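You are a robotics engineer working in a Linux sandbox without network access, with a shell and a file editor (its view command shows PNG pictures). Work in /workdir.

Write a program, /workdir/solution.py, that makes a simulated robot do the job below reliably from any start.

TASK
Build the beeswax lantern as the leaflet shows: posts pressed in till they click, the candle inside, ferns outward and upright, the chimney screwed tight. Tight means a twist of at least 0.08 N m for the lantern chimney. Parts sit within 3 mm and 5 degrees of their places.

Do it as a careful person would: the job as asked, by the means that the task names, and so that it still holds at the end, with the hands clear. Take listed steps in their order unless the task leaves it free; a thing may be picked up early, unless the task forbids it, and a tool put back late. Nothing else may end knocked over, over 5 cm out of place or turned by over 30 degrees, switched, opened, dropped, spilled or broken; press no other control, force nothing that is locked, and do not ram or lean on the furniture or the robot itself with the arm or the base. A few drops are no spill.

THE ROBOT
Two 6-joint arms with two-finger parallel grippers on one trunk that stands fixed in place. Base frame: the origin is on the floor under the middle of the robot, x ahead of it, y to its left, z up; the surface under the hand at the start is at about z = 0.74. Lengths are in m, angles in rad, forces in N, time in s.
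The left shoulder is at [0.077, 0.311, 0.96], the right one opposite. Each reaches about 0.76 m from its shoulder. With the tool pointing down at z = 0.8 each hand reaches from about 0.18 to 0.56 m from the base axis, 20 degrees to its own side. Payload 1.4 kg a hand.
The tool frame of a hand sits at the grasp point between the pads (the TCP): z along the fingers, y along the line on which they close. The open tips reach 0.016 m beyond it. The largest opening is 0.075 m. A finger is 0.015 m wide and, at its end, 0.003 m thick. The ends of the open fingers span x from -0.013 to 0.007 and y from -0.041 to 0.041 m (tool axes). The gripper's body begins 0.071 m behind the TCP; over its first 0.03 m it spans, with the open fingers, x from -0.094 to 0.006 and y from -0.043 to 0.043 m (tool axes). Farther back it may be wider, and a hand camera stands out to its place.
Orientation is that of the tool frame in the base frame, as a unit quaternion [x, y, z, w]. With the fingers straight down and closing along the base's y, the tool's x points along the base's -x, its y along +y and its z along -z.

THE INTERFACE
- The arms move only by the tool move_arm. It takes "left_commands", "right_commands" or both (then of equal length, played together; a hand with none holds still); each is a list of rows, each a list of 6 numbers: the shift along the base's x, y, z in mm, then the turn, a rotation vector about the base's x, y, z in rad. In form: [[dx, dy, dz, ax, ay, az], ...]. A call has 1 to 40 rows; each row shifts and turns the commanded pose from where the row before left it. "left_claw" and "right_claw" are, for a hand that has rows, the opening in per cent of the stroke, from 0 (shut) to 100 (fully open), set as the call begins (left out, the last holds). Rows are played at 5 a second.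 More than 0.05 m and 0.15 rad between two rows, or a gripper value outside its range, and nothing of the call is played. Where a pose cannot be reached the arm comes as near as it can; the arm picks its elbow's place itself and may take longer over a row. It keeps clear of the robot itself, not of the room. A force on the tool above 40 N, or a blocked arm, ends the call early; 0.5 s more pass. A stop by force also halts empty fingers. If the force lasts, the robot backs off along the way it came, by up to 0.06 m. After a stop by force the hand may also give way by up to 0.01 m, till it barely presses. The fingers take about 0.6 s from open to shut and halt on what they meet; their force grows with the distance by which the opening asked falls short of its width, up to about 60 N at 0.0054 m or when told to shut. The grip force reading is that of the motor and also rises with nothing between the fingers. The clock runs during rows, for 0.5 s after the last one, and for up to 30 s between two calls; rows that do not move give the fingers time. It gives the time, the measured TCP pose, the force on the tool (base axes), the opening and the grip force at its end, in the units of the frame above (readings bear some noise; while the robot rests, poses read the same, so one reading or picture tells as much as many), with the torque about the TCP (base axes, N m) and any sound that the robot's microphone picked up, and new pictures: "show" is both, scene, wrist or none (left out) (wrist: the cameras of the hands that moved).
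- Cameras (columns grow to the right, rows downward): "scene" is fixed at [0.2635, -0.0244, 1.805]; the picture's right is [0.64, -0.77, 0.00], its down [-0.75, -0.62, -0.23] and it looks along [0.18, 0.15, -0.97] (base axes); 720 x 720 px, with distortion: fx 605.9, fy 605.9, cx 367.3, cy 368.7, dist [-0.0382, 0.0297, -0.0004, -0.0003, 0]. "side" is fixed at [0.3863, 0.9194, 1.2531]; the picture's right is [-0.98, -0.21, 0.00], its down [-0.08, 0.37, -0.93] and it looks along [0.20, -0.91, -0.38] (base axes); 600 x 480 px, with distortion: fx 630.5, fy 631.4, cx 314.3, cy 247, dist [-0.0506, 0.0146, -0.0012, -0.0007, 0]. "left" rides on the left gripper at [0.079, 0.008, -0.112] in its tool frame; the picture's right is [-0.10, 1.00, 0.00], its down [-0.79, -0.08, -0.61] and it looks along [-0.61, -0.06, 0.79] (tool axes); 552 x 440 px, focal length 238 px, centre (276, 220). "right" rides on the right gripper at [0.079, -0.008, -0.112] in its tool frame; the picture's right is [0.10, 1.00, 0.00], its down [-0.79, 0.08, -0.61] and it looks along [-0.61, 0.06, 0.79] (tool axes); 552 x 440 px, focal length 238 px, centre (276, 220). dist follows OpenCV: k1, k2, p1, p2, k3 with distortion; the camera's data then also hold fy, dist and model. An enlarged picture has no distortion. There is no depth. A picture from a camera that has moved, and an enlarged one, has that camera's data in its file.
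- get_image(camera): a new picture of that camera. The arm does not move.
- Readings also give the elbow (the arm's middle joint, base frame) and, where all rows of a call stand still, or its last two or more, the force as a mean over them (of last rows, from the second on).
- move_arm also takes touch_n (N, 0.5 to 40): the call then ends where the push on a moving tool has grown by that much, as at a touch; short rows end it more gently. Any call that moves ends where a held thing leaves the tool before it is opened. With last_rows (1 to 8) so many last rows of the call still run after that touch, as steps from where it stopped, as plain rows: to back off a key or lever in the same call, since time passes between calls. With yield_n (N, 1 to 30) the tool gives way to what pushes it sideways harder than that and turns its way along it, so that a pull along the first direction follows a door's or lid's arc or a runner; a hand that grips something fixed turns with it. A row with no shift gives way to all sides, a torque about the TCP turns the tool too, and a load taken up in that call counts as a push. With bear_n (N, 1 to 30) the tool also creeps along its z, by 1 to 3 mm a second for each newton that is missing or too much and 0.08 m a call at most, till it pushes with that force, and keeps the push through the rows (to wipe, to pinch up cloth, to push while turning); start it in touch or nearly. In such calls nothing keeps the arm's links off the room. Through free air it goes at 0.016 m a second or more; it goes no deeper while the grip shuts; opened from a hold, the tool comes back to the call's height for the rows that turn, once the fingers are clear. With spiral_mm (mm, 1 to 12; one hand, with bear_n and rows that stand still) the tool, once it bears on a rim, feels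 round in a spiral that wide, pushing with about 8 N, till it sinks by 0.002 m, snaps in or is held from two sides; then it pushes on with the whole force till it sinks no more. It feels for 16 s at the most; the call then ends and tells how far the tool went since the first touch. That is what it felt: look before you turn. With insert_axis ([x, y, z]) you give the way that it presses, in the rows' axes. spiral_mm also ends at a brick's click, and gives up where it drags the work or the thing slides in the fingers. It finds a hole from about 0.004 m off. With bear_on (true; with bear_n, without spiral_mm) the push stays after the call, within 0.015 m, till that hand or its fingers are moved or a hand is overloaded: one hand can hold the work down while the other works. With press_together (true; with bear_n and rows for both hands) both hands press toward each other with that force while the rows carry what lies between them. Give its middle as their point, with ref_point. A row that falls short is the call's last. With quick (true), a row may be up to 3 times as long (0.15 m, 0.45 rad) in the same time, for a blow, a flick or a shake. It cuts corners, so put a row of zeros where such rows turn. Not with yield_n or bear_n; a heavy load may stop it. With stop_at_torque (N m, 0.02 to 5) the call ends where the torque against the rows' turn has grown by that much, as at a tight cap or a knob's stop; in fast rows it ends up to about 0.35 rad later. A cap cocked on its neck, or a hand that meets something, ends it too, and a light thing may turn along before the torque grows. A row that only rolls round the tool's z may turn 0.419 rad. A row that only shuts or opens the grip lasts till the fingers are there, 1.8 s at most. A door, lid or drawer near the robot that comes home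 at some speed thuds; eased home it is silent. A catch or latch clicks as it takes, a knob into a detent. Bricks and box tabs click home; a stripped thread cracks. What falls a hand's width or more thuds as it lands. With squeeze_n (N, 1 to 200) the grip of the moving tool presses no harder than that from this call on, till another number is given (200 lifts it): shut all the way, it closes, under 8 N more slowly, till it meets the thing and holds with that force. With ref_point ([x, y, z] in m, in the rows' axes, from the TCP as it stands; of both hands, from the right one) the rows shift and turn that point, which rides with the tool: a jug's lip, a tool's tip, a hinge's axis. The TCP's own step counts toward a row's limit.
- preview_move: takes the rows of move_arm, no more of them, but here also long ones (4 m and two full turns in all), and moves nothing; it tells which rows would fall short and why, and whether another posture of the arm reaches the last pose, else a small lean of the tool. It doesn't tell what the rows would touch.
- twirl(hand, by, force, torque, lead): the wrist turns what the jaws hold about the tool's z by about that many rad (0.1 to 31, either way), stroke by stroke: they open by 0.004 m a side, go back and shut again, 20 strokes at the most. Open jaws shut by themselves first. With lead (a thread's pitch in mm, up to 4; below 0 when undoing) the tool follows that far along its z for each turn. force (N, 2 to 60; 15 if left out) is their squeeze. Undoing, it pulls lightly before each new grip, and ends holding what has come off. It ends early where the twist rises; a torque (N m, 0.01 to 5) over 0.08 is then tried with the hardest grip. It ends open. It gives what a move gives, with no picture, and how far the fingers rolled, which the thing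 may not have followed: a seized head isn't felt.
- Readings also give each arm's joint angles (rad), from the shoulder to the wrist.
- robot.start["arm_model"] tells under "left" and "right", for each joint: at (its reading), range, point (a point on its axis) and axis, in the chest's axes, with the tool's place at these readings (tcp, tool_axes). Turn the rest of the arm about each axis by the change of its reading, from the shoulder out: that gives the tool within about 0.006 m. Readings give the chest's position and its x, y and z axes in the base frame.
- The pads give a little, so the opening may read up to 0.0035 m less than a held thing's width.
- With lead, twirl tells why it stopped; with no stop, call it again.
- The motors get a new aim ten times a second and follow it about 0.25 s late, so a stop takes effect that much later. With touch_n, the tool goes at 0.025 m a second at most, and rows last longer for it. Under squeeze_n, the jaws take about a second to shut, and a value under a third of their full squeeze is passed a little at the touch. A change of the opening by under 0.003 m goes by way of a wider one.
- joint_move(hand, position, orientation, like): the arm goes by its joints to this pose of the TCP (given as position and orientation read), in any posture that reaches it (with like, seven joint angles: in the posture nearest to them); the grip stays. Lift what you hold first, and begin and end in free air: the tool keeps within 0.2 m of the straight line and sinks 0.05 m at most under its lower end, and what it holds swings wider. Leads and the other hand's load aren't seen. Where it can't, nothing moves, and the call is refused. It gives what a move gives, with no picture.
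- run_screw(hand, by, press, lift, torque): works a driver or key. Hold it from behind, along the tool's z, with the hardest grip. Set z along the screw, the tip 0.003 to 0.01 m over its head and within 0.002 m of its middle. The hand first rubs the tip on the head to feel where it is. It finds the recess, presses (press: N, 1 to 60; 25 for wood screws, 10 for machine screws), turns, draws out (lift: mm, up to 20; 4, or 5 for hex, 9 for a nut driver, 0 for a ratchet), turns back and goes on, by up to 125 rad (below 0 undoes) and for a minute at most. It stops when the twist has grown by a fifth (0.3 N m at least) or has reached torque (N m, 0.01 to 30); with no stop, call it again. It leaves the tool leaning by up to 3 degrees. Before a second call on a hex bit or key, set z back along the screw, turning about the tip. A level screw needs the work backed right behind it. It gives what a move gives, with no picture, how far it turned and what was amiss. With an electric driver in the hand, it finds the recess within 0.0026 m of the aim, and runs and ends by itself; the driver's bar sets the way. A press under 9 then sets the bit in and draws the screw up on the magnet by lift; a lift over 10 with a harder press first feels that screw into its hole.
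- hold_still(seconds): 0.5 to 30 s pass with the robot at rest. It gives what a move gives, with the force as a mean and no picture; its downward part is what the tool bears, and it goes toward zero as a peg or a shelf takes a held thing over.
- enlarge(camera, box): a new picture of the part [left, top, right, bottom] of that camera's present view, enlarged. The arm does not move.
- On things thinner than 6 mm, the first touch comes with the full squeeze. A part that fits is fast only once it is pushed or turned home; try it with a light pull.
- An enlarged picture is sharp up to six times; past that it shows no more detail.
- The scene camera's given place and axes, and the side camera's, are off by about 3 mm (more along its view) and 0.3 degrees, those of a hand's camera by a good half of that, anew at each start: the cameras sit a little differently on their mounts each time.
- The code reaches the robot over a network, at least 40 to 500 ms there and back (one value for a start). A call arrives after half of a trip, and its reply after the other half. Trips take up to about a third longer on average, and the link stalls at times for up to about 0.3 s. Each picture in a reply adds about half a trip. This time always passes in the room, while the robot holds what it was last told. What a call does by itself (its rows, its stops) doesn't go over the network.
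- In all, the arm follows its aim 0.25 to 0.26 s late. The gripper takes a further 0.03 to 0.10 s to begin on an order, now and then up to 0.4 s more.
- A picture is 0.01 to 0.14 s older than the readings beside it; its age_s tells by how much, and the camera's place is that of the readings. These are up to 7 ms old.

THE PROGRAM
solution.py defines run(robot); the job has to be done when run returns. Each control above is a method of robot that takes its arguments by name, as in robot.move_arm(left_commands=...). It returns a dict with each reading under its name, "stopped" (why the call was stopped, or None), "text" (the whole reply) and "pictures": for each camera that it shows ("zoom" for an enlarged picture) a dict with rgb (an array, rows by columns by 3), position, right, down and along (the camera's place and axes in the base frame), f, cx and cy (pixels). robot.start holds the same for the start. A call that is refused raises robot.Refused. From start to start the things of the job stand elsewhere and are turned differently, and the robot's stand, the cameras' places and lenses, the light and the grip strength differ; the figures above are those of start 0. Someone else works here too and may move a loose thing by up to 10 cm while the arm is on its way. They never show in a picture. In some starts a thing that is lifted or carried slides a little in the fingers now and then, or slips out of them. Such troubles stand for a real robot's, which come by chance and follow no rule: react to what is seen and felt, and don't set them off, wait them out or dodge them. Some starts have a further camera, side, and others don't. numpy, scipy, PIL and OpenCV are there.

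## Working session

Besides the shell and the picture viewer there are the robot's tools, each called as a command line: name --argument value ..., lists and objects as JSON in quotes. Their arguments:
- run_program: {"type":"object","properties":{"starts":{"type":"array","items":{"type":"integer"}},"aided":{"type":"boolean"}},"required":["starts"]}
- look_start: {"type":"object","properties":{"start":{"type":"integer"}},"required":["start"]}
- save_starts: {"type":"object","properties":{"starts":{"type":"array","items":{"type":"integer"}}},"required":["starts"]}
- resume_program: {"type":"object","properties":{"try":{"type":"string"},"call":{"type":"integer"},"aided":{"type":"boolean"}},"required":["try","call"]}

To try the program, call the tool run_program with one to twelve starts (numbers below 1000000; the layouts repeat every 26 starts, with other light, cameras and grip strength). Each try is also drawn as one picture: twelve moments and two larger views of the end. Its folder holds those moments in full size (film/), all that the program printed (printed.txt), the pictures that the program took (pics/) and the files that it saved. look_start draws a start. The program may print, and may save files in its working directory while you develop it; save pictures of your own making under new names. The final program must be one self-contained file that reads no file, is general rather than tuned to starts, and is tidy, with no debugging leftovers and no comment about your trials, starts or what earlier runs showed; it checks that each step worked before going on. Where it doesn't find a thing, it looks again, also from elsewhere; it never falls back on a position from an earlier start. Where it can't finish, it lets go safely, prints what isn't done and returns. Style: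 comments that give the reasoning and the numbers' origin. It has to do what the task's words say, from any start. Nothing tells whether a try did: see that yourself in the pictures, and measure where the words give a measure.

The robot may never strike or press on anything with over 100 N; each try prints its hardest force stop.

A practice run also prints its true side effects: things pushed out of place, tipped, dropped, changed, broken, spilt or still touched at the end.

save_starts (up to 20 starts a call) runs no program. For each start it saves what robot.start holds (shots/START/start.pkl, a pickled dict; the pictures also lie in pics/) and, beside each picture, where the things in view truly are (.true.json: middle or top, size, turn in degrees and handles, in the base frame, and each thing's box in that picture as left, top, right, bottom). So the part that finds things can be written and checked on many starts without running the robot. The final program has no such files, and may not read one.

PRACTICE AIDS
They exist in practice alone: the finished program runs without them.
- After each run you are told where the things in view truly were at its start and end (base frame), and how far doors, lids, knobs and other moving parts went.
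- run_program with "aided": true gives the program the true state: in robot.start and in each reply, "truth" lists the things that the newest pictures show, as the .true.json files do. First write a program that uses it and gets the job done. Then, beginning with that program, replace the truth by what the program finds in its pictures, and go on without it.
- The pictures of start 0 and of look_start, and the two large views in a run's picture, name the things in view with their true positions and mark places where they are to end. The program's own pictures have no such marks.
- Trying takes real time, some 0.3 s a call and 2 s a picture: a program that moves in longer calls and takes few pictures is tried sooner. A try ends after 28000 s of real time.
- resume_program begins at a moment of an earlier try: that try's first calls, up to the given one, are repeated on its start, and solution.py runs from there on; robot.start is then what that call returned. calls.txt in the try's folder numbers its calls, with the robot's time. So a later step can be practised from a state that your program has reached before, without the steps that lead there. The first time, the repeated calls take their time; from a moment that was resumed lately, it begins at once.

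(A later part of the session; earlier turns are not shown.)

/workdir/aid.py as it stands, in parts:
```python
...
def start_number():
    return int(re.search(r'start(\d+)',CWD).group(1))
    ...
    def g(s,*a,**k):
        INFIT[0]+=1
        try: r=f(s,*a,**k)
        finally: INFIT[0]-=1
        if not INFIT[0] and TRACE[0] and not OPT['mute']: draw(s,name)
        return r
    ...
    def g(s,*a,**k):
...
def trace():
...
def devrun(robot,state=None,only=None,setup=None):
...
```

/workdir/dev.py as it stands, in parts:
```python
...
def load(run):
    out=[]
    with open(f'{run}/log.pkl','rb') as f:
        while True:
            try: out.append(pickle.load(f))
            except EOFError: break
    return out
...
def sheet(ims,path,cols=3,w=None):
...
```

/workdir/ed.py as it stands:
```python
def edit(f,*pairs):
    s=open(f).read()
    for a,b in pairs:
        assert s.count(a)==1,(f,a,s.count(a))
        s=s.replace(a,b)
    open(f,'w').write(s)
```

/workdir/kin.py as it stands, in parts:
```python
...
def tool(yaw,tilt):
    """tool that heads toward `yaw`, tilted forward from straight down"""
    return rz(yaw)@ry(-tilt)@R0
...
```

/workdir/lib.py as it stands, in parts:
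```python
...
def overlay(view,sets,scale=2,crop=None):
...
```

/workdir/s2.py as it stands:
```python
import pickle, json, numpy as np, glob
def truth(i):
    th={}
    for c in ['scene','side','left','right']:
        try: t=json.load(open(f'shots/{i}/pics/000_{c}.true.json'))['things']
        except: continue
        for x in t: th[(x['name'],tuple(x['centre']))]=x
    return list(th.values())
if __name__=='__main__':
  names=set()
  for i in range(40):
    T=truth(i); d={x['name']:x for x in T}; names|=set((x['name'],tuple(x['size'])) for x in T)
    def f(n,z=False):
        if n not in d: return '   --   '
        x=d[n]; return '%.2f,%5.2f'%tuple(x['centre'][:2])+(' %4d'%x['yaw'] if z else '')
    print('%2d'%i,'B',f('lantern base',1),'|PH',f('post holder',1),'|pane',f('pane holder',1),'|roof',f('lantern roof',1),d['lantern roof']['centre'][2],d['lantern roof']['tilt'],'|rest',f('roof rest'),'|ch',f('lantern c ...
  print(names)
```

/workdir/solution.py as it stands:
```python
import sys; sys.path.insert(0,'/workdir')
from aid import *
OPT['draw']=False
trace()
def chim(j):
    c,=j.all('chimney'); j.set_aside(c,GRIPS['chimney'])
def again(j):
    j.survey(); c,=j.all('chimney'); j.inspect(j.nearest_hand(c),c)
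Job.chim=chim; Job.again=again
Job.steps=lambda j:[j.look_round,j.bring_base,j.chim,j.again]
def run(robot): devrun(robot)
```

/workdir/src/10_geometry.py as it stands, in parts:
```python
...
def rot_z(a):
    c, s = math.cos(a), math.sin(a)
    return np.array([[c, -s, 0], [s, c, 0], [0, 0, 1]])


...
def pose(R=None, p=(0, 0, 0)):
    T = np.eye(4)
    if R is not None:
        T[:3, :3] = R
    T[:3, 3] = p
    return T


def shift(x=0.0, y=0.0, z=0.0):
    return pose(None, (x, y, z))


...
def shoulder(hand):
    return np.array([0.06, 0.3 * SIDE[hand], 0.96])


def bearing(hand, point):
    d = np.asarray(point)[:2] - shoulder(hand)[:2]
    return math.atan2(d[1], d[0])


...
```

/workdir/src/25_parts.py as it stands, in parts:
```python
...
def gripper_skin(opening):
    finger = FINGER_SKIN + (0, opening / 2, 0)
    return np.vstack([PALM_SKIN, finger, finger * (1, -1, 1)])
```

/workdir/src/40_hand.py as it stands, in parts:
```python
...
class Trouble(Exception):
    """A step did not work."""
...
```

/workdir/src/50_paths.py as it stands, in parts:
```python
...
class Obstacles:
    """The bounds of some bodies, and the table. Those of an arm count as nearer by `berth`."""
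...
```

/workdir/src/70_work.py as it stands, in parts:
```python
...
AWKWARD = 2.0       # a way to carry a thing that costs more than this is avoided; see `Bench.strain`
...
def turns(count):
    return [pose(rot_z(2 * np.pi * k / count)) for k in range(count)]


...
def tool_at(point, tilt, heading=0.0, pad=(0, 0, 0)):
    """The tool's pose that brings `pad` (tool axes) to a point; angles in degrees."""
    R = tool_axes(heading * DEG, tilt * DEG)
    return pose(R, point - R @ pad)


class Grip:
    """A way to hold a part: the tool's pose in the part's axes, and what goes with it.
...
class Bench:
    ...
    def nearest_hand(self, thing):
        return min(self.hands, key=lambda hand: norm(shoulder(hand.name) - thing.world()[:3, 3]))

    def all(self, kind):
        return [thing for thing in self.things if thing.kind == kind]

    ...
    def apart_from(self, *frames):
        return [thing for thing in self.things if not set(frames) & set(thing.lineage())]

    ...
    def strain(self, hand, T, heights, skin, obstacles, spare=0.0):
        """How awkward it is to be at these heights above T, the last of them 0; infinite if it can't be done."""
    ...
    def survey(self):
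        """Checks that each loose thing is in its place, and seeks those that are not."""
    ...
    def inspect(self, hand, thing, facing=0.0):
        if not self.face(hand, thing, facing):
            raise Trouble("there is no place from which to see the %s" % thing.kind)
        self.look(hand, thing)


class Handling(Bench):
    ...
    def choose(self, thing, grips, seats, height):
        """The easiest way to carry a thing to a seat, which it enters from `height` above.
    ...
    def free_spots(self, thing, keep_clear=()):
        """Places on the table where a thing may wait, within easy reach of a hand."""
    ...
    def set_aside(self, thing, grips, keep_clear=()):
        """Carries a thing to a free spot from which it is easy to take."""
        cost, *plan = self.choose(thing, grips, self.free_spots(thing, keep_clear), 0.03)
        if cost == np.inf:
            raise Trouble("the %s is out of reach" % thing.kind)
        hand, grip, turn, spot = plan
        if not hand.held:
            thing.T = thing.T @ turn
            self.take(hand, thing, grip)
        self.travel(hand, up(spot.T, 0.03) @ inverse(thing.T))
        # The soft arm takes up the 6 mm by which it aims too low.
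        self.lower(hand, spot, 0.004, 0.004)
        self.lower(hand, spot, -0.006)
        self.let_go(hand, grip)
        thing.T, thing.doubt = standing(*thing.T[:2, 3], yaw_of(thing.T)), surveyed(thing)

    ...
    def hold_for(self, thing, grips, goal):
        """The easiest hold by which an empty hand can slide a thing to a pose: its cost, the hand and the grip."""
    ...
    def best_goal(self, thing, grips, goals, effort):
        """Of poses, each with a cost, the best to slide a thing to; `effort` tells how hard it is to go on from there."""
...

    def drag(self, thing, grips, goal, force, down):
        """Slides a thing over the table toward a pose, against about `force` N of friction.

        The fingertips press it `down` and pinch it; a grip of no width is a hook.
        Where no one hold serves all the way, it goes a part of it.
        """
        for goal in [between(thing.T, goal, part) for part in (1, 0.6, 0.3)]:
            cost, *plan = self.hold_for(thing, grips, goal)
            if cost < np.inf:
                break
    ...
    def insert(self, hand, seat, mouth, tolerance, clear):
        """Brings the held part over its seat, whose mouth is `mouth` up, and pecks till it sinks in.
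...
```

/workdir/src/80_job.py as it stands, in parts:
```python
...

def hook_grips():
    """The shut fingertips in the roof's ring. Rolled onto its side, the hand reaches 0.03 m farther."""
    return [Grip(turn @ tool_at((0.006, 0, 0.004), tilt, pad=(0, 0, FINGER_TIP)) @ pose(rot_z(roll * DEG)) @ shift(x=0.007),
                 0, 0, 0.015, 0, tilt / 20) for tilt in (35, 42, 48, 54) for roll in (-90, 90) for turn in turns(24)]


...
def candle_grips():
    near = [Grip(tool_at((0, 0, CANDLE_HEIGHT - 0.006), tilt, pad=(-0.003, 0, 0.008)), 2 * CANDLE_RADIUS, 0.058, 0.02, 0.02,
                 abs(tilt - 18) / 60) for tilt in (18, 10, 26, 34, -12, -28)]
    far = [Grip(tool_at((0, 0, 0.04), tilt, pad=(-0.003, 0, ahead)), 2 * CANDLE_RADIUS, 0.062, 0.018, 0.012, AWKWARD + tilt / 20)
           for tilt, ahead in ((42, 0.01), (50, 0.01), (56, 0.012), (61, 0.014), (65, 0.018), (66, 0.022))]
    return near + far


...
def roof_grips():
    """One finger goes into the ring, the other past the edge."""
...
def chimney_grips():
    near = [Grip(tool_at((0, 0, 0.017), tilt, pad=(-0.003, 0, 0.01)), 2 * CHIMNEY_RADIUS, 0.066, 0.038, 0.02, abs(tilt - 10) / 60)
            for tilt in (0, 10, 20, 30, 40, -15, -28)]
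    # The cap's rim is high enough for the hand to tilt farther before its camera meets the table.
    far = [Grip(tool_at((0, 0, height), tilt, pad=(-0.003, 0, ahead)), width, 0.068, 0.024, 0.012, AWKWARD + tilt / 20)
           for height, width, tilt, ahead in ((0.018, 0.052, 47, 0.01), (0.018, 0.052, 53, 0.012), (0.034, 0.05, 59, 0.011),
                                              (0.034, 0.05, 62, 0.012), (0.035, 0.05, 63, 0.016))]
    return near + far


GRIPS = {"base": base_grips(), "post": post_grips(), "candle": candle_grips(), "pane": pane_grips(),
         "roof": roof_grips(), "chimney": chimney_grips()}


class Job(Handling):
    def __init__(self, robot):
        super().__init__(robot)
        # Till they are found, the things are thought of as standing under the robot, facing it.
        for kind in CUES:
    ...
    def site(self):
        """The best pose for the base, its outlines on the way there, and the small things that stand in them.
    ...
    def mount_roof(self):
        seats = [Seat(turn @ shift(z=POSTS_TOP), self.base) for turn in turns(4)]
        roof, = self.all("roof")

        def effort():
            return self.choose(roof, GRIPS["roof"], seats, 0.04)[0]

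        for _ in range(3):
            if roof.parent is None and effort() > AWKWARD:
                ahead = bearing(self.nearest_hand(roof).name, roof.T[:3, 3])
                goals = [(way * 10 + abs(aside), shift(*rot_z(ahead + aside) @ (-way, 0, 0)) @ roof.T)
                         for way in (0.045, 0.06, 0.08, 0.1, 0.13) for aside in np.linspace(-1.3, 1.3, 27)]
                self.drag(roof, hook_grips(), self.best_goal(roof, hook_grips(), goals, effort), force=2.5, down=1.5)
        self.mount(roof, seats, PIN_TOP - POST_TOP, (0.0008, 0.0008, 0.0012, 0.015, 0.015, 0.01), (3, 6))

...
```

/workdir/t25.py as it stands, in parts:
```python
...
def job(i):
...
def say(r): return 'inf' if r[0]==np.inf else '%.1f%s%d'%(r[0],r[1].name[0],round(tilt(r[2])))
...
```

```bash
cd /workdir && cp -r src old/src_0830 && python3 - <<'EOF'
from ed import edit
edit('src/80_job.py',
('''def hook_grips():
    """The shut fingertips in the roof's ring. Rolled onto its side, the hand reaches 0.03 m farther."""
    return [Grip(turn @ tool_at((0.006, 0, 0.004), tilt, pad=(0, 0, FINGER_TIP)) @ pose(rot_z(roll * DEG)) @ shift(x=0.007),
                 0, 0, 0.015, 0, tilt / 20) for tilt in (35, 42, 48, 54) for roll in (-90, 90) for turn in turns(24)]
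''','''def hook_grips(spots, tilts, middle):
    """The shut fingertips on a spot past a thing's axis (how far, how high); `middle` is that of their width in use.

    Rolled onto its side, the hand reaches 0.03 m farther. The first spots are the best.
    """
    return [Grip(turn @ tool_at((past, 0, height), tilt, pad=(0, 0, FINGER_TIP)) @ pose(rot_z(roll * DEG)) @ shift(x=-middle),
                 0, 0, 0.015, 0, tilt / 20 + rank)
            for rank, (past, height) in enumerate(spots) for tilt in tilts for roll in (-90, 90) for turn in turns(24)]
'''),
('''for tilt, ahead in ((42, 0.01), (50, 0.01), (56, 0.012), (61, 0.014), (65, 0.018), (66, 0.022))]''',
 '''for tilt, ahead in ((42, 0.01), (50, 0.01), (56, 0.012))]'''),
('''    # The cap's rim is high enough for the hand to tilt farther before its camera meets the table.
    far = [Grip(tool_at((0, 0, height), tilt, pad=(-0.003, 0, ahead)), width, 0.068, 0.024, 0.012, AWKWARD + tilt / 20)
           for height, width, tilt, ahead in ((0.018, 0.052, 47, 0.01), (0.018, 0.052, 53, 0.012), (0.034, 0.05, 59, 0.011),
                                              (0.034, 0.05, 62, 0.012), (0.035, 0.05, 63, 0.016))]
''','''    far = [Grip(tool_at((0, 0, 0.018), tilt, pad=(-0.003, 0, 0.01)), 2 * CHIMNEY_RADIUS, 0.068, 0.024, 0.012, AWKWARD + tilt / 20)
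           for tilt in (47, 53)]
'''),
('''         "roof": roof_grips(), "chimney": chimney_grips()}
''','''         "roof": roof_grips(), "chimney": chimney_grips()}
# Too far for a grip, the roof is drawn by its ring. The others are drawn by friction on their tops,
# on the far side, where the pull does not tip them. With each go the pull and the push down, in N.
HOOKS = {"roof": (hook_grips([(0.006, 0.004)], (35, 42, 48, 54), -0.007), 2.5, 1.5),
         "candle": (hook_grips([(0.016, 0.052), (0.011, 0.052)], (50, 58, 66), -0.003), 1.0, 3.0),
         "chimney": (hook_grips([(0.019, 0.042), (0.014, 0.043), (0.009, 0.045)], (50, 57, 63), -0.003), 1.0, 3.0)}
'''),
('''                ahead = bearing(self.nearest_hand(roof).name, roof.T[:3, 3])
                goals = [(way * 10 + abs(aside), shift(*rot_z(ahead + aside) @ (-way, 0, 0)) @ roof.T)
                         for way in (0.045, 0.06, 0.08, 0.1, 0.13) for aside in np.linspace(-1.3, 1.3, 27)]
                self.drag(roof, hook_grips(), self.best_goal(roof, hook_grips(), goals, effort), force=2.5, down=1.5)
''','''                self.draw_nearer(roof, (0.045, 0.06, 0.08, 0.1, 0.13), effort)
'''))
edit('src/70_work.py',
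('''        cost, *plan = self.choose(thing, grips, self.free_spots(thing, keep_clear), 0.03)
        if cost == np.inf:
            raise Trouble("the %s is out of reach" % thing.kind)
        hand, grip, turn, spot = plan
''','''        for draws in range(4):
            cost, *plan = self.choose(thing, grips, self.free_spots(thing, keep_clear), 0.03)
            if cost < np.inf:
                break
            if thing.parent or thing.kind not in HOOKS or draws == 3:
                raise Trouble("the %s is out of reach" % thing.kind)
            self.draw_nearer(thing, (0.04,))
        hand, grip, turn, spot = plan
'''),
('''    def drag(self, thing, grips, goal, force, down):
''','''    def draw_nearer(self, thing, ways, effort=lambda: 0.0):
        """Hooks a thing and draws it by one of these distances toward the hand, as straight as there is room."""
        hooks, force, down = HOOKS[thing.kind]
        ahead = bearing(self.nearest_hand(thing).name, thing.T[:3, 3])
        goals = [(way * 10 + abs(aside), shift(*rot_z(ahead + aside) @ (-way, 0, 0)) @ thing.T)
                 for way in ways for aside in np.linspace(-1.3, 1.3, 27)]
        self.drag(thing, hooks, self.best_goal(thing, hooks, goals, effort), force, down)

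    def drag(self, thing, grips, goal, force, down):
'''))
EOF
cat > t50.py <<'EOF'
from t25 import *
for i,kind in ((20,'chimney'),(13,'candle'),(11,'candle'),(0,'candle'),(19,'candle')):
    j=job(i); j.base.T=j.site()[0]; c,=j.all(kind); h=j.nearest_hand(c); T0=c.T
    for extra in (-0.01,0,0.005,0.01,0.015):
        b=bearing(h.name,T0[:3,3]); c.T=shift(*rot_z(b)@(extra,0,0))@T0
        t0=time.time()
        r=j.hold_for(c,HOOKS[kind][0],shift(*rot_z(b)@(-0.04,0,0))@c.T)
        a=j.choose(c,GRIPS[kind],j.free_spots(c),0.03); T1=c.T; c.T=shift(*rot_z(b)@(-0.035,0,0))@c.T; a2=j.choose(c,GRIPS[kind],j.free_spots(c),0.03)
        print(i,kind,'%.3f'%norm(T1[:2,3]-shoulder(h.name)[:2]),say(r),'' if len(r)==1 else round(norm((r[2].tool@shift(-0.003,0,0.016))[:2,3])*1000),say(a),say(a2),'%.1fs'%(time.time()-t0))
EOF
python3 t50.py
```

```text
20 chimney 0.723 3.6l57 19 inf 5.0l53 4.7s
20 chimney 0.733 3.9l63 19 inf 5.3l53 5.0s
20 chimney 0.738 4.4l63 19 inf 6.0l53 5.3s
20 chimney 0.743 5.4l63 14 inf 7.3l53 6.0s
20 chimney 0.748 6.4l63 9 inf inf 5.1s
13 candle 0.729 3.7l58 16 inf 5.1l56 4.7s
13 candle 0.739 4.0l66 16 inf 5.2l56 4.8s
13 candle 0.744 4.1l66 16 inf 5.4l56 5.0s
13 candle 0.749 5.1l66 11 inf 6.0l56 5.4s
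13 candle 0.754 6.5l66 11 inf 7.3l56 5.8s
11 candle 0.646 3.9r50 16 4.4r42 0.5r34 5.2s
11 candle 0.656 3.4r50 16 4.7r42 0.8r34 5.1s
11 candle 0.661 3.4r50 16 4.7r50 1.3r34 5.2s
11 candle 0.666 3.1r50 16 4.7r50 2.6r34 4.8s
11 candle 0.671 3.0r50 16 4.8r50 4.3r42 5.0s
0 candle 0.682 2.9r50 16 5.0r50 4.7r50 5.6s
0 candle 0.692 2.9r50 16 5.2r56 4.7r42 5.6s
0 candle 0.697 3.0r50 16 5.3r56 4.8r50 5.6s
0 candle 0.702 3.1r50 16 5.5r56 4.8r50 5.2s
0 candle 0.707 3.2r50 16 5.8r56 4.8r50 4.7s
19 candle 0.648 2.7r50 16 4.4r42 0.5r34 4.6s
19 candle 0.658 2.7r50 16 4.7r42 0.8r34 5.4s
19 candle 0.663 2.8r50 16 4.7r50 1.7r34 4.9s
19 candle 0.668 2.8r50 16 4.7r50 4.3r42 4.6s
19 candle 0.673 2.8r50 16 4.8r50 4.3r42 4.9s
```

```bash
cd /workdir && grep -n "take(left,candle,grip(tilt 65" -A22 runs/034_start221/out.txt | sed 's/^[0-9]*.//; s/^ *//; s/  */ /g' | cut -c1-120; n=$(grep -n "take(left,candle,grip(tilt 65" -A22 runs/034_start221/out.txt | grep -o "fit [0-9]*" | tail -1 | cut -d' ' -f2); python3 -c "
from aid import *
import os
os.chdir('/workdir')
fit=pickle.load(open('runs/034_start221/fit%03d.pkl'%$n,'rb'))
ims=[overlay(v,[],1.2) for v in fit.views]
import glob
for l in open('runs/034_start208/out.txt'):
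    if 'locate candle' in l: n=int(l.split()[1]); break
fit=pickle.load(open('runs/034_start208/fit%03d.pkl'%n,'rb'))
ims+=[overlay(v,[],1.2) for v in fit.views]
sheet(ims,'v/f.jpg',2)
"
```

```text
> take(left,candle,grip(tilt 65)) #262
> reach_for(left,candle,grip(tilt 65)) #262
> travel(right,[ 252 -461 1020]) #262
#264 r [ 250.1 -460.2 1020.8] lag [-4 -7 8 -7 -6 4] F [-0.2 0.4 -1.3] w 0.0752 0.0 
> travel(left,[700 41 826]) #264
#265 l claw 0.062 [701.2 42.3 829.4] lag [ 0 -18 -4 6 -7 -9] F [ 0.2 -1. 1.5] w 0.0622 0.1 
> look(left,candle) #265
fit 80 locate candle 0.80/162 | hand [-1.2, -0.1, -0.3, 0.5, -0.6, -0.7] candle [2.9, 1.5, -0.0, 0.2, -0.3, -3.8]
#268 l [729.4 31.6 805. ] lag [ 2 -16 13 -11 0 1] F [-3.9 0.1 1.3] w 0.0622 0.1 
> look(left,candle) #268
fit 81 locate candle 0.75/110 | hand [0.1, -0.1, 0.2, -0.3, 0.4, 0.7] candle [-0.3, 0.2, 0.0, -0.5, -0.2, -7.3]
steer True 1 [-0. -0. -1.1 -3.6 10.3 7.6]
#272 l [730.6 32. 787.9] lag [ 3 -6 -14 13 5 -9] F [ 4.6 -1.9 -1.6] w 0.0622 0.1 
steer True 2 [-0.4 -0. -0.7 1.6 12.3 1.8]
> pinch(left,candle,grip(tilt 65)) #274
#275 l claw 0.000 [728.7 32.3 785.2] lag [ 3 -1 -5 6 0 -6] F [ 3.3 -2.4 0.7] w 0.0426 55.0 
#276 l [726.9 33.1 787.1] lag [ 0 28 -9 -5 -4 1] F [ 9.4 -3.9 -3.9] w 0.0426 54.8 
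#277 l [722.7 34.7 788.6] lag [ 0 29 3 8 -1 -6] F [ 2.8 -1.8 -2.2] w 0.0426 54.6 
> travel(left,[445 89 815]) #277
> withdraw(left) #277
#278 l [715.1 37.7 796.7] lag [ 1 32 9 22 -4 -3] F [-1. 0.4 -2. ] w 0.0426 55.3 
#279 l [438.5 91.6 805.8] lag [-4 -5 -2 34 0 -2] F [0.9 0.1 0.2] w 0.0426 54.6 
#280 l [442.1 90.1 785.2] lag [-3 -9 6 20 -3 -6] F [-0.4 0.3 1.1] w 0.0426 54.9 
```

View /workdir/v/f.jpg

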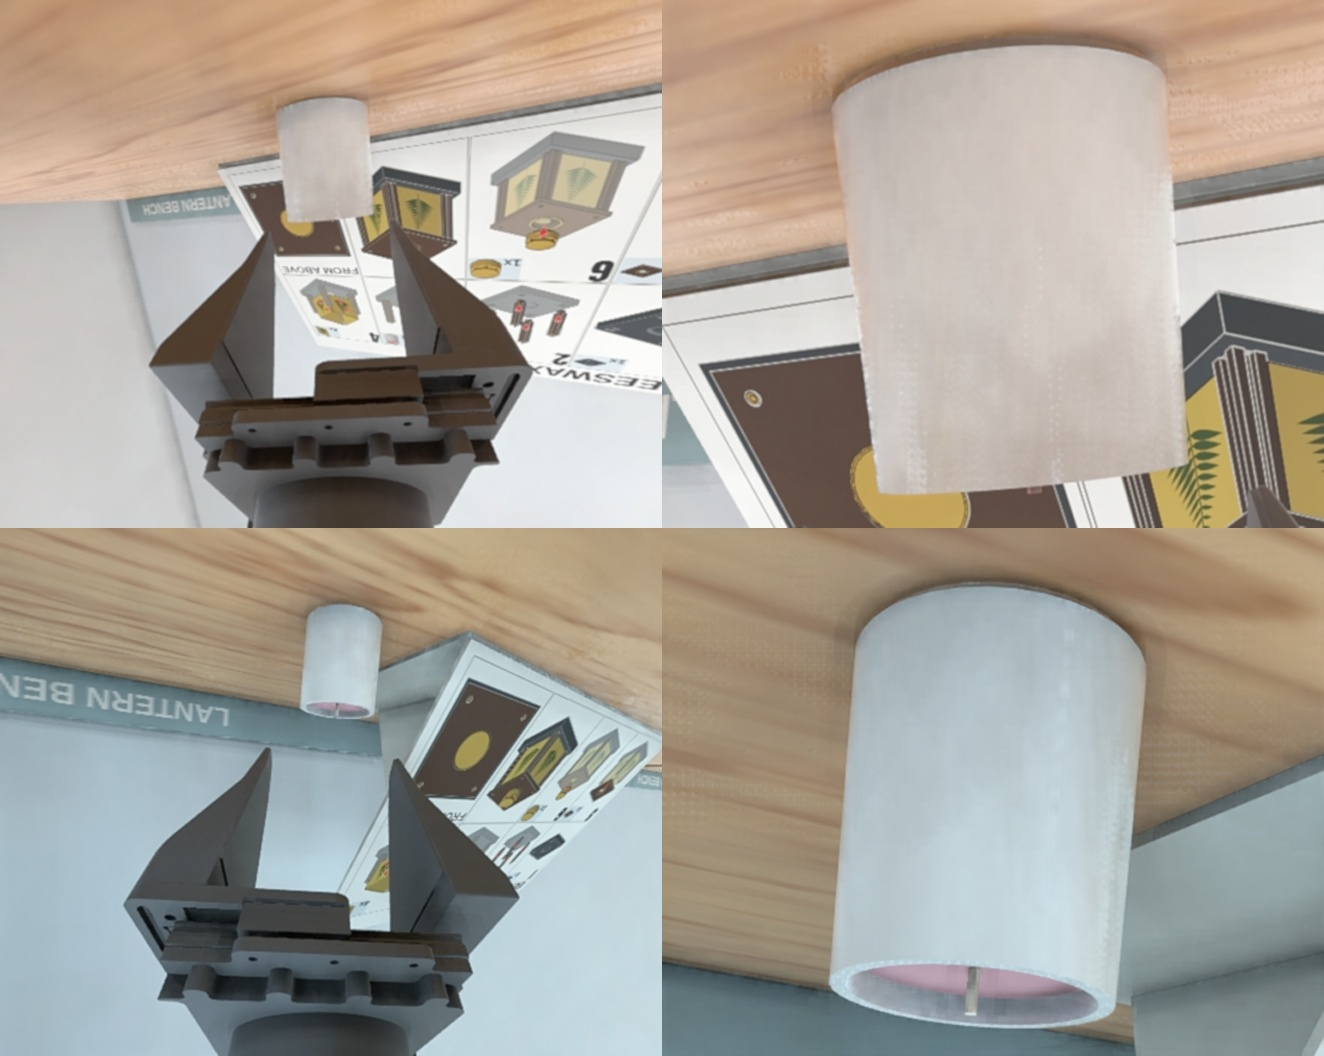

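```bash
cd /workdir && cat > e37.py <<'EOF'
import sys; sys.path.insert(0,'/workdir')
from aid import *
OPT['draw']=False
trace()
K={20:'chimney',13:'candle'}[start_number()%26]
def chim(j):
    c,=j.all(K); j.set_aside(c,GRIPS[K])
def again(j):
    j.survey(); c,=j.all(K); j.inspect(j.nearest_hand(c),c)
Job.chim=chim; Job.again=again
Job.steps=lambda j:[j.look_round,j.bring_base,j.chim,j.again]
def run(robot): devrun(robot)
EOF
cp e37.py solution.py
```

```text
(no output)
```

run_program --starts '[306,332,358,221,117]'

```text
start 306: the program ran to its end; ended at 283 s after 116 calls; force stops 0; side effects: none; picture: runs/039_start306/film.png
truly, at the start (base frame, m): lantern base middle [0.605, 0.09, 0.753], turned -75.0 degrees; votive candle middle [0.478, -0.046, 0.765], turned 82.0 degrees; beeswax pane middle [0.436, -0.229, 0.8], turned -71.0 degrees; beeswax pane middle [0.474, -0.217, 0.8], turned -71.0 degrees; beeswax pane middle [0.512, -0.204, 0.8], turned -71.0 degrees; beeswax pane middle [0.549, -0.191, 0.8], turned -71.0 degrees; lantern roof middle [0.674, 0.324, 0.754], turned 0.0 degrees; lantern post middle [0.475, 0.381, 0.814], turned -81.0 degrees; lantern post middle [0.483, 0.334, 0.814], turned -81.0 degrees; lantern post middle [0.49, 0.287, 0.814], turned -81.0 degrees; lantern post middle [0.498, 0.239, 0.814], turned -81.0 degrees; lantern chimney middle [0.754, 0.063, 0.762], turned 41.0 degrees; pane holder middle [0.493, -0.21, 0.753], turned -71.0 degrees; post holder middle [0.486, 0.31, 0.75], turned -81.0 degrees
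truly, at the end (base frame, m): lantern base middle [0.379, -0.061, 0.753], turned -99.0 degrees; votive candle middle [0.509, -0.351, 0.765], turned 46.0 degrees; beeswax pane middle [0.436, -0.229, 0.8], turned -71.0 degrees; beeswax pane middle [0.474, -0.217, 0.8], turned -71.0 degrees; beeswax pane middle [0.512, -0.204, 0.8], turned -71.0 degrees; beeswax pane middle [0.549, -0.191, 0.8], turned -71.0 degrees; lantern roof middle [0.674, 0.324, 0.754], turned 0.0 degrees; lantern post middle [0.475, 0.381, 0.814], turned -81.0 degrees; lantern post middle [0.483, 0.334, 0.814], turned -81.0 degrees; lantern post middle [0.49, 0.287, 0.814], turned -81.0 degrees; lantern post middle [0.498, 0.239, 0.814], turned -81.0 degrees; lantern chimney middle [0.482, 0.106, 0.762], turned 36.0 degrees; post holder middle [0.486, 0.31, 0.75], turned -81.0 degrees; pane holder middle [0.493, -0.21, 0.753], turned -71.0 degrees
ALL DONE 114

start 332: the program ran to its end; ended at 379 s after 141 calls; force stops 0; side effects: none; picture: runs/039_start332/film.png
truly, at the start (base frame, m): lantern base middle [0.605, 0.09, 0.753], turned -75.0 degrees; votive candle middle [0.478, -0.046, 0.765], turned 82.0 degrees; beeswax pane middle [0.436, -0.229, 0.8], turned -71.0 degrees; beeswax pane middle [0.474, -0.217, 0.8], turned -71.0 degrees; beeswax pane middle [0.512, -0.204, 0.8], turned -71.0 degrees; beeswax pane middle [0.549, -0.191, 0.8], turned -71.0 degrees; lantern roof middle [0.674, 0.324, 0.754], turned 0.0 degrees; lantern post middle [0.475, 0.381, 0.814], turned -81.0 degrees; lantern post middle [0.483, 0.334, 0.814], turned -81.0 degrees; lantern post middle [0.49, 0.287, 0.814], turned -81.0 degrees; lantern post middle [0.498,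 0.239, 0.814], turned -81.0 degrees; lantern chimney middle [0.754, 0.063, 0.762], turned 41.0 degrees; pane holder middle [0.493, -0.21, 0.753], turned -71.0 degrees; post holder middle [0.486, 0.31, 0.75], turned -81.0 degrees
truly, at the end (base frame, m): lantern base middle [0.382, -0.069, 0.753], turned -98.0 degrees; votive candle middle [0.509, -0.341, 0.765], turned 48.0 degrees; beeswax pane middle [0.436, -0.229, 0.8], turned -71.0 degrees; beeswax pane middle [0.474, -0.217, 0.8], turned -71.0 degrees; beeswax pane middle [0.512, -0.204, 0.8], turned -71.0 degrees; beeswax pane middle [0.549, -0.191, 0.8], turned -71.0 degrees; lantern roof middle [0.674, 0.324, 0.754], turned 0.0 degrees; lantern post middle [0.475, 0.381, 0.814], turned -81.0 degrees; lantern post middle [0.483, 0.334, 0.814], turned -81.0 degrees; lantern post middle [0.49, 0.287, 0.814], turned -81.0 degrees; lantern post middle [0.498, 0.239, 0.814], turned -81.0 degrees; lantern chimney middle [0.483, 0.119, 0.762], turned 38.0 degrees; post holder middle [0.486, 0.31, 0.75], turned -81.0 degrees; pane holder middle [0.493, -0.21, 0.753], turned -71.0 degrees
ALL DONE 139

start 358: the program ran to its end; ended at 315 s after 121 calls; force stops 0; side effects: none; picture: runs/039_start358/film.png
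truly, at the start (base frame, m): lantern base middle [0.605, 0.09, 0.753], turned -75.0 degrees; votive candle middle [0.478, -0.046, 0.765], turned 82.0 degrees; beeswax pane middle [0.436, -0.229, 0.8], turned -71.0 degrees; beeswax pane middle [0.474, -0.217, 0.8], turned -71.0 degrees; beeswax pane middle [0.512, -0.204, 0.8], turned -71.0 degrees; beeswax pane middle [0.549, -0.191, 0.8], turned -71.0 degrees; lantern roof middle [0.674, 0.324, 0.754], turned 0.0 degrees; lantern post middle [0.475, 0.381, 0.814], turned -81.0 degrees; lantern post middle [0.483, 0.334, 0.814], turned -81.0 degrees; lantern post middle [0.49, 0.287, 0.814], turned -81.0 degrees; lantern post middle [0.498, 0.239, 0.814], turned -81.0 degrees; lantern chimney middle [0.754, 0.063, 0.762], turned 41.0 degrees; pane holder middle [0.493, -0.21, 0.753], turned -71.0 degrees; post holder middle [0.486, 0.31, 0.75], turned -81.0 degrees
truly, at the end (base frame, m): lantern base middle [0.372, -0.071, 0.753], turned -101.0 degrees; votive candle middle [0.503, -0.342, 0.765], turned 48.0 degrees; beeswax pane middle [0.436, -0.229, 0.8], turned -71.0 degrees; beeswax pane middle [0.474, -0.217, 0.8], turned -71.0 degrees; beeswax pane middle [0.512, -0.204, 0.8], turned -71.0 degrees; beeswax pane middle [0.549, -0.191, 0.8], turned -71.0 degrees; lantern roof middle [0.674, 0.324, 0.754], turned 0.0 degrees; lantern post middle [0.475, 0.381, 0.814], turned -81.0 degrees; lantern post middle [0.483, 0.334, 0.814], turned -81.0 degrees; lantern post middle [0.49, 0.287, 0.814], turned -81.0 degrees; lantern post middle [0.498, 0.239, 0.814], turned -81.0 degrees; lantern chimney middle [0.48, 0.119, 0.762], turned 39.0 degrees; post holder middle [0.486, 0.31, 0.75], turned -81.0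 degrees; pane holder middle [0.493, -0.21, 0.753], turned -71.0 degrees
ALL DONE 119

start 221: the program ran to its end; ended at 612 s after 233 calls; force stops 0; side effects: none; picture: runs/039_start221/film.png
truly, at the start (base frame, m): lantern base middle [0.438, 0.041, 0.753], turned 79.0 degrees; votive candle middle [0.746, 0.026, 0.765], turned -29.0 degrees; beeswax pane middle [0.477, -0.161, 0.8], turned -79.0 degrees; beeswax pane middle [0.516, -0.154, 0.8], turned -79.0 degrees; beeswax pane middle [0.555, -0.146, 0.8], turned -79.0 degrees; beeswax pane middle [0.595, -0.138, 0.8], turned -79.0 degrees; lantern roof middle [0.662, 0.259, 0.754], turned 145.0 degrees; lantern post middle [0.511, 0.32, 0.814], turned -84.0 degrees; lantern post middle [0.516, 0.272, 0.814], turned -84.0 degrees; lantern post middle [0.521, 0.225, 0.814], turned -84.0 degrees; lantern post middle [0.526, 0.177, 0.814], turned -84.0 degrees; lantern chimney middle [0.368, 0.205, 0.762], turned -177.0 degrees; post holder middle [0.518, 0.249, 0.75], turned -84.0 degrees; pane holder middle [0.536, -0.15, 0.753], turned -79.0 degrees
truly, at the end (base frame, m): lantern base middle [0.326, -0.056, 0.753], turned 87.0 degrees; votive candle middle [0.463, 0.061, 0.765], turned -37.0 degrees; beeswax pane middle [0.477, -0.161, 0.8], turned -79.0 degrees; beeswax pane middle [0.516, -0.154, 0.8], turned -79.0 degrees; beeswax pane middle [0.555, -0.146, 0.8], turned -79.0 degrees; beeswax pane middle [0.595, -0.138, 0.8], turned -79.0 degrees; lantern roof middle [0.662, 0.259, 0.754], turned 145.0 degrees; lantern post middle [0.511, 0.32, 0.814], turned -84.0 degrees; lantern post middle [0.516, 0.272, 0.814], turned -84.0 degrees; lantern post middle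 [0.521, 0.225, 0.814], turned -84.0 degrees; lantern post middle [0.526, 0.177, 0.814], turned -84.0 degrees; lantern chimney middle [0.368, 0.205, 0.762], turned -177.0 degrees; post holder middle [0.518, 0.249, 0.75], turned -84.0 degrees
ALL DONE 231

start 117: the program ran to its end; ended at 697 s after 270 calls; force stops 0; side effects: none; picture: runs/039_start117/film.png
truly, at the start (base frame, m): lantern base middle [0.438, 0.041, 0.753], turned 79.0 degrees; votive candle middle [0.746, 0.026, 0.765], turned -29.0 degrees; beeswax pane middle [0.477, -0.161, 0.8], turned -79.0 degrees; beeswax pane middle [0.516, -0.154, 0.8], turned -79.0 degrees; beeswax pane middle [0.555, -0.146, 0.8], turned -79.0 degrees; beeswax pane middle [0.595, -0.138, 0.8], turned -79.0 degrees; lantern roof middle [0.662, 0.259, 0.754], turned 145.0 degrees; lantern post middle [0.511, 0.32, 0.814], turned -84.0 degrees; lantern post middle [0.516, 0.272, 0.814], turned -84.0 degrees; lantern post middle [0.521, 0.225, 0.814], turned -84.0 degrees; lantern post middle [0.526, 0.177, 0.814], turned -84.0 degrees; lantern chimney middle [0.368, 0.205, 0.762], turned -177.0 degrees; post holder middle [0.518, 0.249, 0.75], turned -84.0 degrees; roof rest middle [0.653, 0.355, 0.746], turned -90.0 degrees; pane holder middle [0.536, -0.15, 0.753], turned -79.0 degrees
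truly, at the end (base frame, m): lantern base middle [0.333, -0.053, 0.753], turned 85.0 degrees; votive candle middle [0.448, 0.084, 0.765], turned -32.0 degrees; beeswax pane middle [0.477, -0.161, 0.8], turned -79.0 degrees; beeswax pane middle [0.516, -0.154, 0.8], turned -79.0 degrees; beeswax pane middle [0.555, -0.146, 0.8], turned -79.0 degrees; beeswax pane middle [0.595, -0.138, 0.8], turned -79.0 degrees; lantern roof middle [0.662, 0.259, 0.754], turned 145.0 degrees; lantern post middle [0.511, 0.32, 0.814], turned -84.0 degrees; lantern post middle [0.516, 0.272, 0.814], turned -84.0 degrees; lantern post middle [0.521, 0.225, 0.814], turned -84.0 degrees; lantern post middle [0.526, 0.177, 0.814], turned -84.0 degrees; lantern chimney middle [0.368, 0.205, 0.762], turned -177.0 degrees; post holder middle [0.518, 0.249, 0.75], turned -84.0 degrees
ALL DONE 268
```

```bash
cd /workdir && for s in 306 332 358 221 117; do echo == $s; sed -n '/draw_nearer/,/> take/p' runs/039_start$s/out.txt | sed 's/^ *//; s/  */ /g; s/\[ /[/g; s/lag \[[^]]*\] //' | grep -v "^> park\|^> travel\|^steer\|^> look" | tail -17 | cut -c1-150; done; for s in 221 117; do echo; grep -E "> (take|drag|set_aside|attempt)|TROUBLE|CHECKP" runs/039_start$s/out.txt | sed 's/^ *//' | tr '\n' ';' | cut -c1-1500; done
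```

```text
== 306
> drag(chimney,.,[715 66 740],1.0,3.0) #65
> reach_for(left,chimney,grip(tilt 0)) #65
#66 l claw 0.000 [735. 67.5 834.6] F [-2.1 0.6 2.4] w 0.0002 40.1 
fit 8 locate chimney 0.88/172 | hand [-0.7, -0.2, 0.9, 1.9, -1.4, -9.2] chimney [-0.4, -0.6, 0.0, 0.5, 0.3, -0.1]
#70 l [757.8 53.4 807.1] F [-4.4 1.5 0.7] w 0.0002 40.1 
fit 9 locate chimney 0.83/172 | hand [-1.2, 0.5, 0.1, 0.8, -1.1, 0.4] chimney [-1.2, 0.5, -0.0, 0.4, -0.3, -0.1]
#79 l [757.6 54. 788.8] F [-5.3 2.1 2.4] w 0.0002 39.8 
#80 l [757.1 54.3 786.1] F [-0.6 0.2 2.4] w 0.0002 39.3 
#81 l [722.2 65.8 785.5] F [4.1 -1.7 2.2] w 0.0002 40.3 
> let_go(left,grip(tilt 0)) #81
#82 l [723.3 65.6 789.1] F [0.6 -0.2 -1.3] w 0.0002 39.7 
#83 l claw 0.000 [723.3 65.5 789.2] F [-0.2 0. -0.5] w 0.0002 40.5 
#84 l [722.7 64.9 805.5] F [3. -1.6 -2.9] w 0.0002 40.1 
> withdraw(left) #84
#85 l [722.5 64.8 820.9] F [2.5 -2.1 -1.4] w 0.0002 40.3 
fit 10 locate chimney 0.79/168 | hand [0.1, -0.8, 0.5, 1.1, 0.1, -1.1] chimney [-0.5, -0.7, 0.2, 1.5, -0.0, -7.4]
> take(left,chimney,grip(tilt 53)) #87
== 332
> drag(chimney,.,[720 73 740],1.0,3.0) #87
> reach_for(left,chimney,grip(tilt 0)) #87
#88 l claw 0.000 [740.6 75.5 831.1] F [0.2 0.7 1.5] w 0.0 36.7 
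fit 13 locate chimney 0.83/172 | hand [-0.7, -0.5, 1.4, 2.2, -3.7, -9.7] chimney [0.0, -2.1, 0.0, 0.6, 0.6, -0.3]
#92 l [761.8 60.4 807.1] F [-4.4 2.6 0.7] w 0.0 36.5 
fit 14 locate chimney 0.82/170 | hand [0.0, 0.6, -0.1, 0.4, 0.0, -1.3] chimney [0.2, 0.1, -0.1, 0.6, 0.4, -0.2]
#97 l [760.7 60. 792.2] F [-2.8 1.1 2. ] w 0.0 36.5 
#102 l [759.8 60.1 789.3] F [-5.1 1.6 4.5] w 0.0 36.8 
#103 l [725.9 73.5 788.5] F [4.7 -0.7 2. ] w 0.0 36.4 
> let_go(left,grip(tilt 0)) #103
#104 l [726.4 73.3 790.3] F [-3.5 1. 1. ] w 0.0 36.8 
#105 l claw 0.000 [726.4 73.3 790.3] F [-2.9 0.8 0.4] w 0.0 36.4 
#106 l [725.5 73.4 806.3] F [3.7 -0.6 -1.9] w 0.0 36.8 
> withdraw(left) #106
#107 l [723.3 73.8 818. ] F [0.4 -0.2 -1.6] w 0.0 36.2 
fit 15 locate chimney 0.77/168 | hand [0.0, -0.8, 0.4, 0.5, -0.2, -1.4] chimney [0.9, 0.2, 0.2, 1.0, 0.8, -12.6]
> take(left,chimney,grip(tilt 53)) #109
== 358
> drag(chimney,.,[724 79 740],1.0,3.0) #66
> reach_for(left,chimney,grip(tilt 0)) #66
#67 l claw 0.000 [742.9 82.5 827. ] F [-4.3 1.5 1.5] w 0.0 35.8 
fit 8 locate chimney 0.78/176 | hand [1.4, -1.4, 1.2, 3.3, 1.0, -5.9] chimney [1.7, -2.6, 0.0, 0.6, 0.1, -0.1]
#71 l [764.6 64.9 807.4] F [-5.2 1.5 1.7] w 0.0 36.4 
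fit 9 locate chimney 0.81/170 | hand [-0.4, 0.6, -0.2, 0.7, -0.2, -0.6] chimney [-0.3, 0.3, -0.1, 0.6, -0.0, -0.0]
#80 l [764.5 64.8 790.3] F [-4.4 1.3 1.8] w 0.0 36.3 
#82 l [762.8 65.5 784.5] F [2.3 -0.8 2.2] w 0.0 36.2 
#83 l [729. 78. 784.8] F [3.5 -1.4 3. ] w 0.0 36.6 
> let_go(left,grip(tilt 0)) #83
#84 l [729.5 77.7 786.7] F [-0.5 0.3 0. ] w 0.0 35.9 
#85 l claw 0.000 [729.5 77.7 786.7] F [-1.8 0.9 0.3] w 0.0 36.1 
#86 l [729. 77.7 801.8] F [1.7 -1.5 -1.4] w 0.0 36.5 
> withdraw(left) #86
#87 l [728.7 77.7 817.1] F [2.9 -1.8 -1.7] w 0.0 35.6 
fit 10 locate chimney 0.78/170 | hand [0.1, -1.0, 0.6, 0.8, 0.1, -1.2] chimney [-0.5, -0.1, 0.3, 1.2, 0.3, -12.0]
> take(left,chimney,grip(tilt 53)) #89
== 221
fit 32 locate candle 0.92/176 | hand [0.1, 0.2, -0.1, -1.2, -0.4, -0.4] candle [1.1, -0.5, -0.0, -0.3, 0.3, 3.6]
#179 l [732.2 31. 818.2] F [-4.3 2.6 1.3] w 0.0 42.0 
fit 33 locate candle 0.90/174 | hand [-0.4, 0.3, 0.0, -1.6, 0.2, -0.6] candle [-0.9, -0.3, -0.0, -1.2, 0.5, -15.4]
#184 l [731.5 30.8 802.5] F [-4.1 1.6 1.7] w 0.0 41.7 
#186 l [730.9 32.3 800.5] F [0.5 -0.8 2.3] w 0.0 42.2 
#187 l [682.6 53.4 776.8] F [0.4 0. 0.8] w 0.0 42.7 
#188 l [682.6 53.4 777.8] F [-2.4 1.3 1.2] w 0.0 42.3 
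#189 l [692.2 49.1 796.2] F [-2.9 1.4 2. ] w 0.0 42.6 
> let_go(left,grip(tilt 0)) #189
#190 l [692.7 48.9 798. ] F [1.7 -0.4 -0.2] w 0.0 41.8 
#191 l claw 0.000 [692.7 48.9 798. ] F [0.2 -0.6 0.3] w 0.0 42.3 
#192 l [692.3 48.9 813.1] F [2.8 -0.8 -0.8] w 0.0 42.2 
> withdraw(left) #192
#193 l [691.6 49. 828.1] F [1.9 -1.4 -1.2] w 0.0 41.8 
fit 34 locate candle 0.03/174 | candle [-3.1, 2.2, -0.0, -0.2, 0.1, 0.2]
fit 35 locate candle 0.92/134 | hand [-0.1, 0.0, -0.3, 1.0, 0.6, 0.5] candle [3.9, 41.5, -0.1, 1.0, -1.6, -26.2]
> take(left,candle,grip(tilt 56)) #195
== 117
> reach_for(left,candle,grip(tilt 0)) #208
#209 l claw 0.000 [722.3 40.8 844. ] F [-4.5 2.8 0.9] w 0.0001 42.6 
fit 37 locate candle 0.92/176 | hand [-0.1, 0.4, -0.1, -1.1, -1.1, -0.6] candle [-0.4, -0.3, -0.2, -0.7, 1.6, 22.5]
#213 l [743.8 29.6 818.5] F [-5.7 3.5 0.8] w 0.0001 42.8 
fit 38 locate candle 0.89/174 | hand [0.2, 0.4, -0.2, -1.4, -0.0, -0.2] candle [0.4, -0.3, -0.2, -1.5, 0.8, -0.8]
#222 l [743.5 29.8 801.9] F [-4.8 1.2 1.2] w 0.0001 42.4 
#223 l [741.6 29.3 798.6] F [4.3 -0.6 1.6] w 0.0001 42.6 
#224 l [706.4 43.1 796.9] F [3.3 -1.8 2.2] w 0.0001 41.8 
> let_go(left,grip(tilt 0)) #224
#225 l [706.7 43. 799. ] F [-0.5 0.5 -0.1] w 0.0001 42.5 
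#226 l claw 0.000 [706.7 43. 799. ] F [-1. 0.2 0.8] w 0.0001 42.5 
#227 l [706.7 42.7 812.9] F [4.9 -2.4 -2.4] w 0.0001 42.0 
> withdraw(left) #227
#228 l [706.9 45.4 828.1] F [2. -1.1 -0.4] w 0.0001 42.5 
fit 39 locate candle 0.03/176 | candle [0.4, -6.0, -0.0, 0.0, -0.0, 0.0]
fit 40 locate candle 0.90/150 | hand [-0.0, -0.3, -0.0, 1.7, 0.6, 0.2] candle [4.5, 32.2, 0.1, 2.0, -1.3, -84.0]
> take(left,candle,grip(tilt 56)) #230

> attempt(.) #2;CHECKPOINT 1 20 08:30:28;> attempt(.) #20;> drag(base,.,[318 -60 740]) #20;CHECKPOINT 2 41 08:31:27;> attempt(.) #41;> set_aside(candle,.) #41;> drag(candle,.,[705  40 740],1.0,3.0) #41;> drag(candle,.,[704  40 740],1.0,3.0) #63;> drag(candle,.,[701  41 740],1.0,3.0) #81;!! TROUBLE the candle is out of reach;> set_aside(candle,.) #105;> drag(candle,.,[699  42 740],1.0,3.0) #105;> drag(candle,.,[695  42 740],1.0,3.0) #131;> drag(candle,.,[694  42 740],1.0,3.0) #151;!! TROUBLE the candle is out of reach;> set_aside(candle,.) #174;> drag(candle,.,[692  45 740],1.0,3.0) #174;> take(left,candle,grip(tilt 56)) #195;CHECKPOINT 3 224 08:43:41;> attempt(.) #224;

> attempt(.) #2;CHECKPOINT 1 20 08:30:54;> attempt(.) #20;> drag(base,.,[330 -60 740]) #20;CHECKPOINT 2 42 08:31:55;> attempt(.) #42;> set_aside(candle,.) #42;> drag(candle,.,[714  39 740],1.0,3.0) #42;> drag(candle,.,[710  40 740],1.0,3.0) #60;> drag(candle,.,[711  39 740],1.0,3.0) #82;!! TROUBLE the candle is out of reach;> set_aside(candle,.) #107;> drag(candle,.,[709  39 740],1.0,3.0) #107;> drag(candle,.,[707  40 740],1.0,3.0) #125;> drag(candle,.,[705  40 740],1.0,3.0) #149;!! TROUBLE the candle is out of reach;> set_aside(candle,.) #173;> drag(candle,.,[704  40 740],1.0,3.0) #173;> drag(candle,.,[704  42 741],1.0,3.0) #208;> take(left,candle,grip(tilt 56)) #230;CHECKPOINT 3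 261 08:45:35;> attempt(.) #261;
```

```bash
cd /workdir && cat > t51.py <<'EOF'
from t25 import *
j=job(13); j.base.T=j.site()[0]; c,=j.all('candle'); h=j.nearest_hand(c); T0=c.T; b=bearing(h.name,T0[:3,3])
ob=Obstacles(j.apart_from(c),table=False)
def far(grips):
    best=None
    for extra in np.arange(-0.03,0.03,0.002):
        c.T=shift(*rot_z(b)@(extra,0,0))@T0
        if min(j.strain(h,c.T@g.tool,(g.dip,0),gripper_skin(g.opening),ob) for g in grips)<np.inf: best=extra
    return best if best is None else round(best*1000)
for tilt in (62,66,70,74,78):
    print('hook',tilt,far(hook_grips([(0.027,0.051)],(tilt,),-0.003)))
for z in (0.04,0.043,0.045):
  for tilt in (61,65,66,67,68,69):
    print('pinch',z,tilt,far([Grip(t@tool_at((0,0,z),tilt,pad=(-0.003,0,0.014)),0.044,0.062,0.018,0.012) for t in turns(36)]))
EOF
python3 t51.py; grep -h "FIND candle\|MATCH candle" runs/039_start221/out.txt runs/039_start117/out.txt | head -3; grep "candle,grip" runs/028_start117/out.txt | head -3; python3 - <<'EOF'
import s2,numpy as np
for i in range(26):
    T=s2.truth(i)+s2.truth(i+26); o=[]
    for n in ('votive candle','lantern chimney','lantern roof'):
        x=[t for t in T if t['name']==n]
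        if x: c=x[0]['centre']; o.append('%s %.3f'%(n.split()[1],min(np.hypot(c[0]-0.06,c[1]-s*0.3) for s in (1,-1))))
    if any(float(k.split()[1])>0.66 for k in o): print(i,o)
EOF
```

```text
hook 62 -4
hook 66 2
hook 70 6
hook 74 8
hook 78 8
pinch 0.04 61 -4
pinch 0.04 65 None
pinch 0.04 66 None
pinch 0.04 67 None
pinch 0.04 68 None
pinch 0.04 69 None
pinch 0.043 61 -4
pinch 0.043 65 6
pinch 0.043 66 None
pinch 0.043 67 None
pinch 0.043 68 None
pinch 0.043 69 None
pinch 0.045 61 -4
pinch 0.045 65 6
pinch 0.045 66 8
pinch 0.045 67 None
pinch 0.045 68 None
pinch 0.045 69 None
      FIND candle 0.87 [742  25 740] -90
    MATCH candle 0.8 [735  28 740] -99
    MATCH candle 0.79 [728  31 740] -109
          > take(left,candle,grip(tilt 61)) #242
            > reach_for(left,candle,grip(tilt 61)) #242
            > pinch(left,candle,grip(tilt 61)) #264
0 ['candle 0.692', 'chimney 0.566', 'roof 0.538']
1 ['candle 0.591', 'chimney 0.354', 'roof 0.678']
6 ['candle 0.439', 'chimney 0.553', 'roof 0.695']
8 ['candle 0.590', 'chimney 0.451', 'roof 0.662']
13 ['candle 0.739', 'chimney 0.322', 'roof 0.603']
19 ['candle 0.658', 'chimney 0.669', 'roof 0.539']
20 ['candle 0.489', 'chimney 0.733', 'roof 0.614']
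25 ['candle 0.339', 'chimney 0.244', 'roof 0.710']
```

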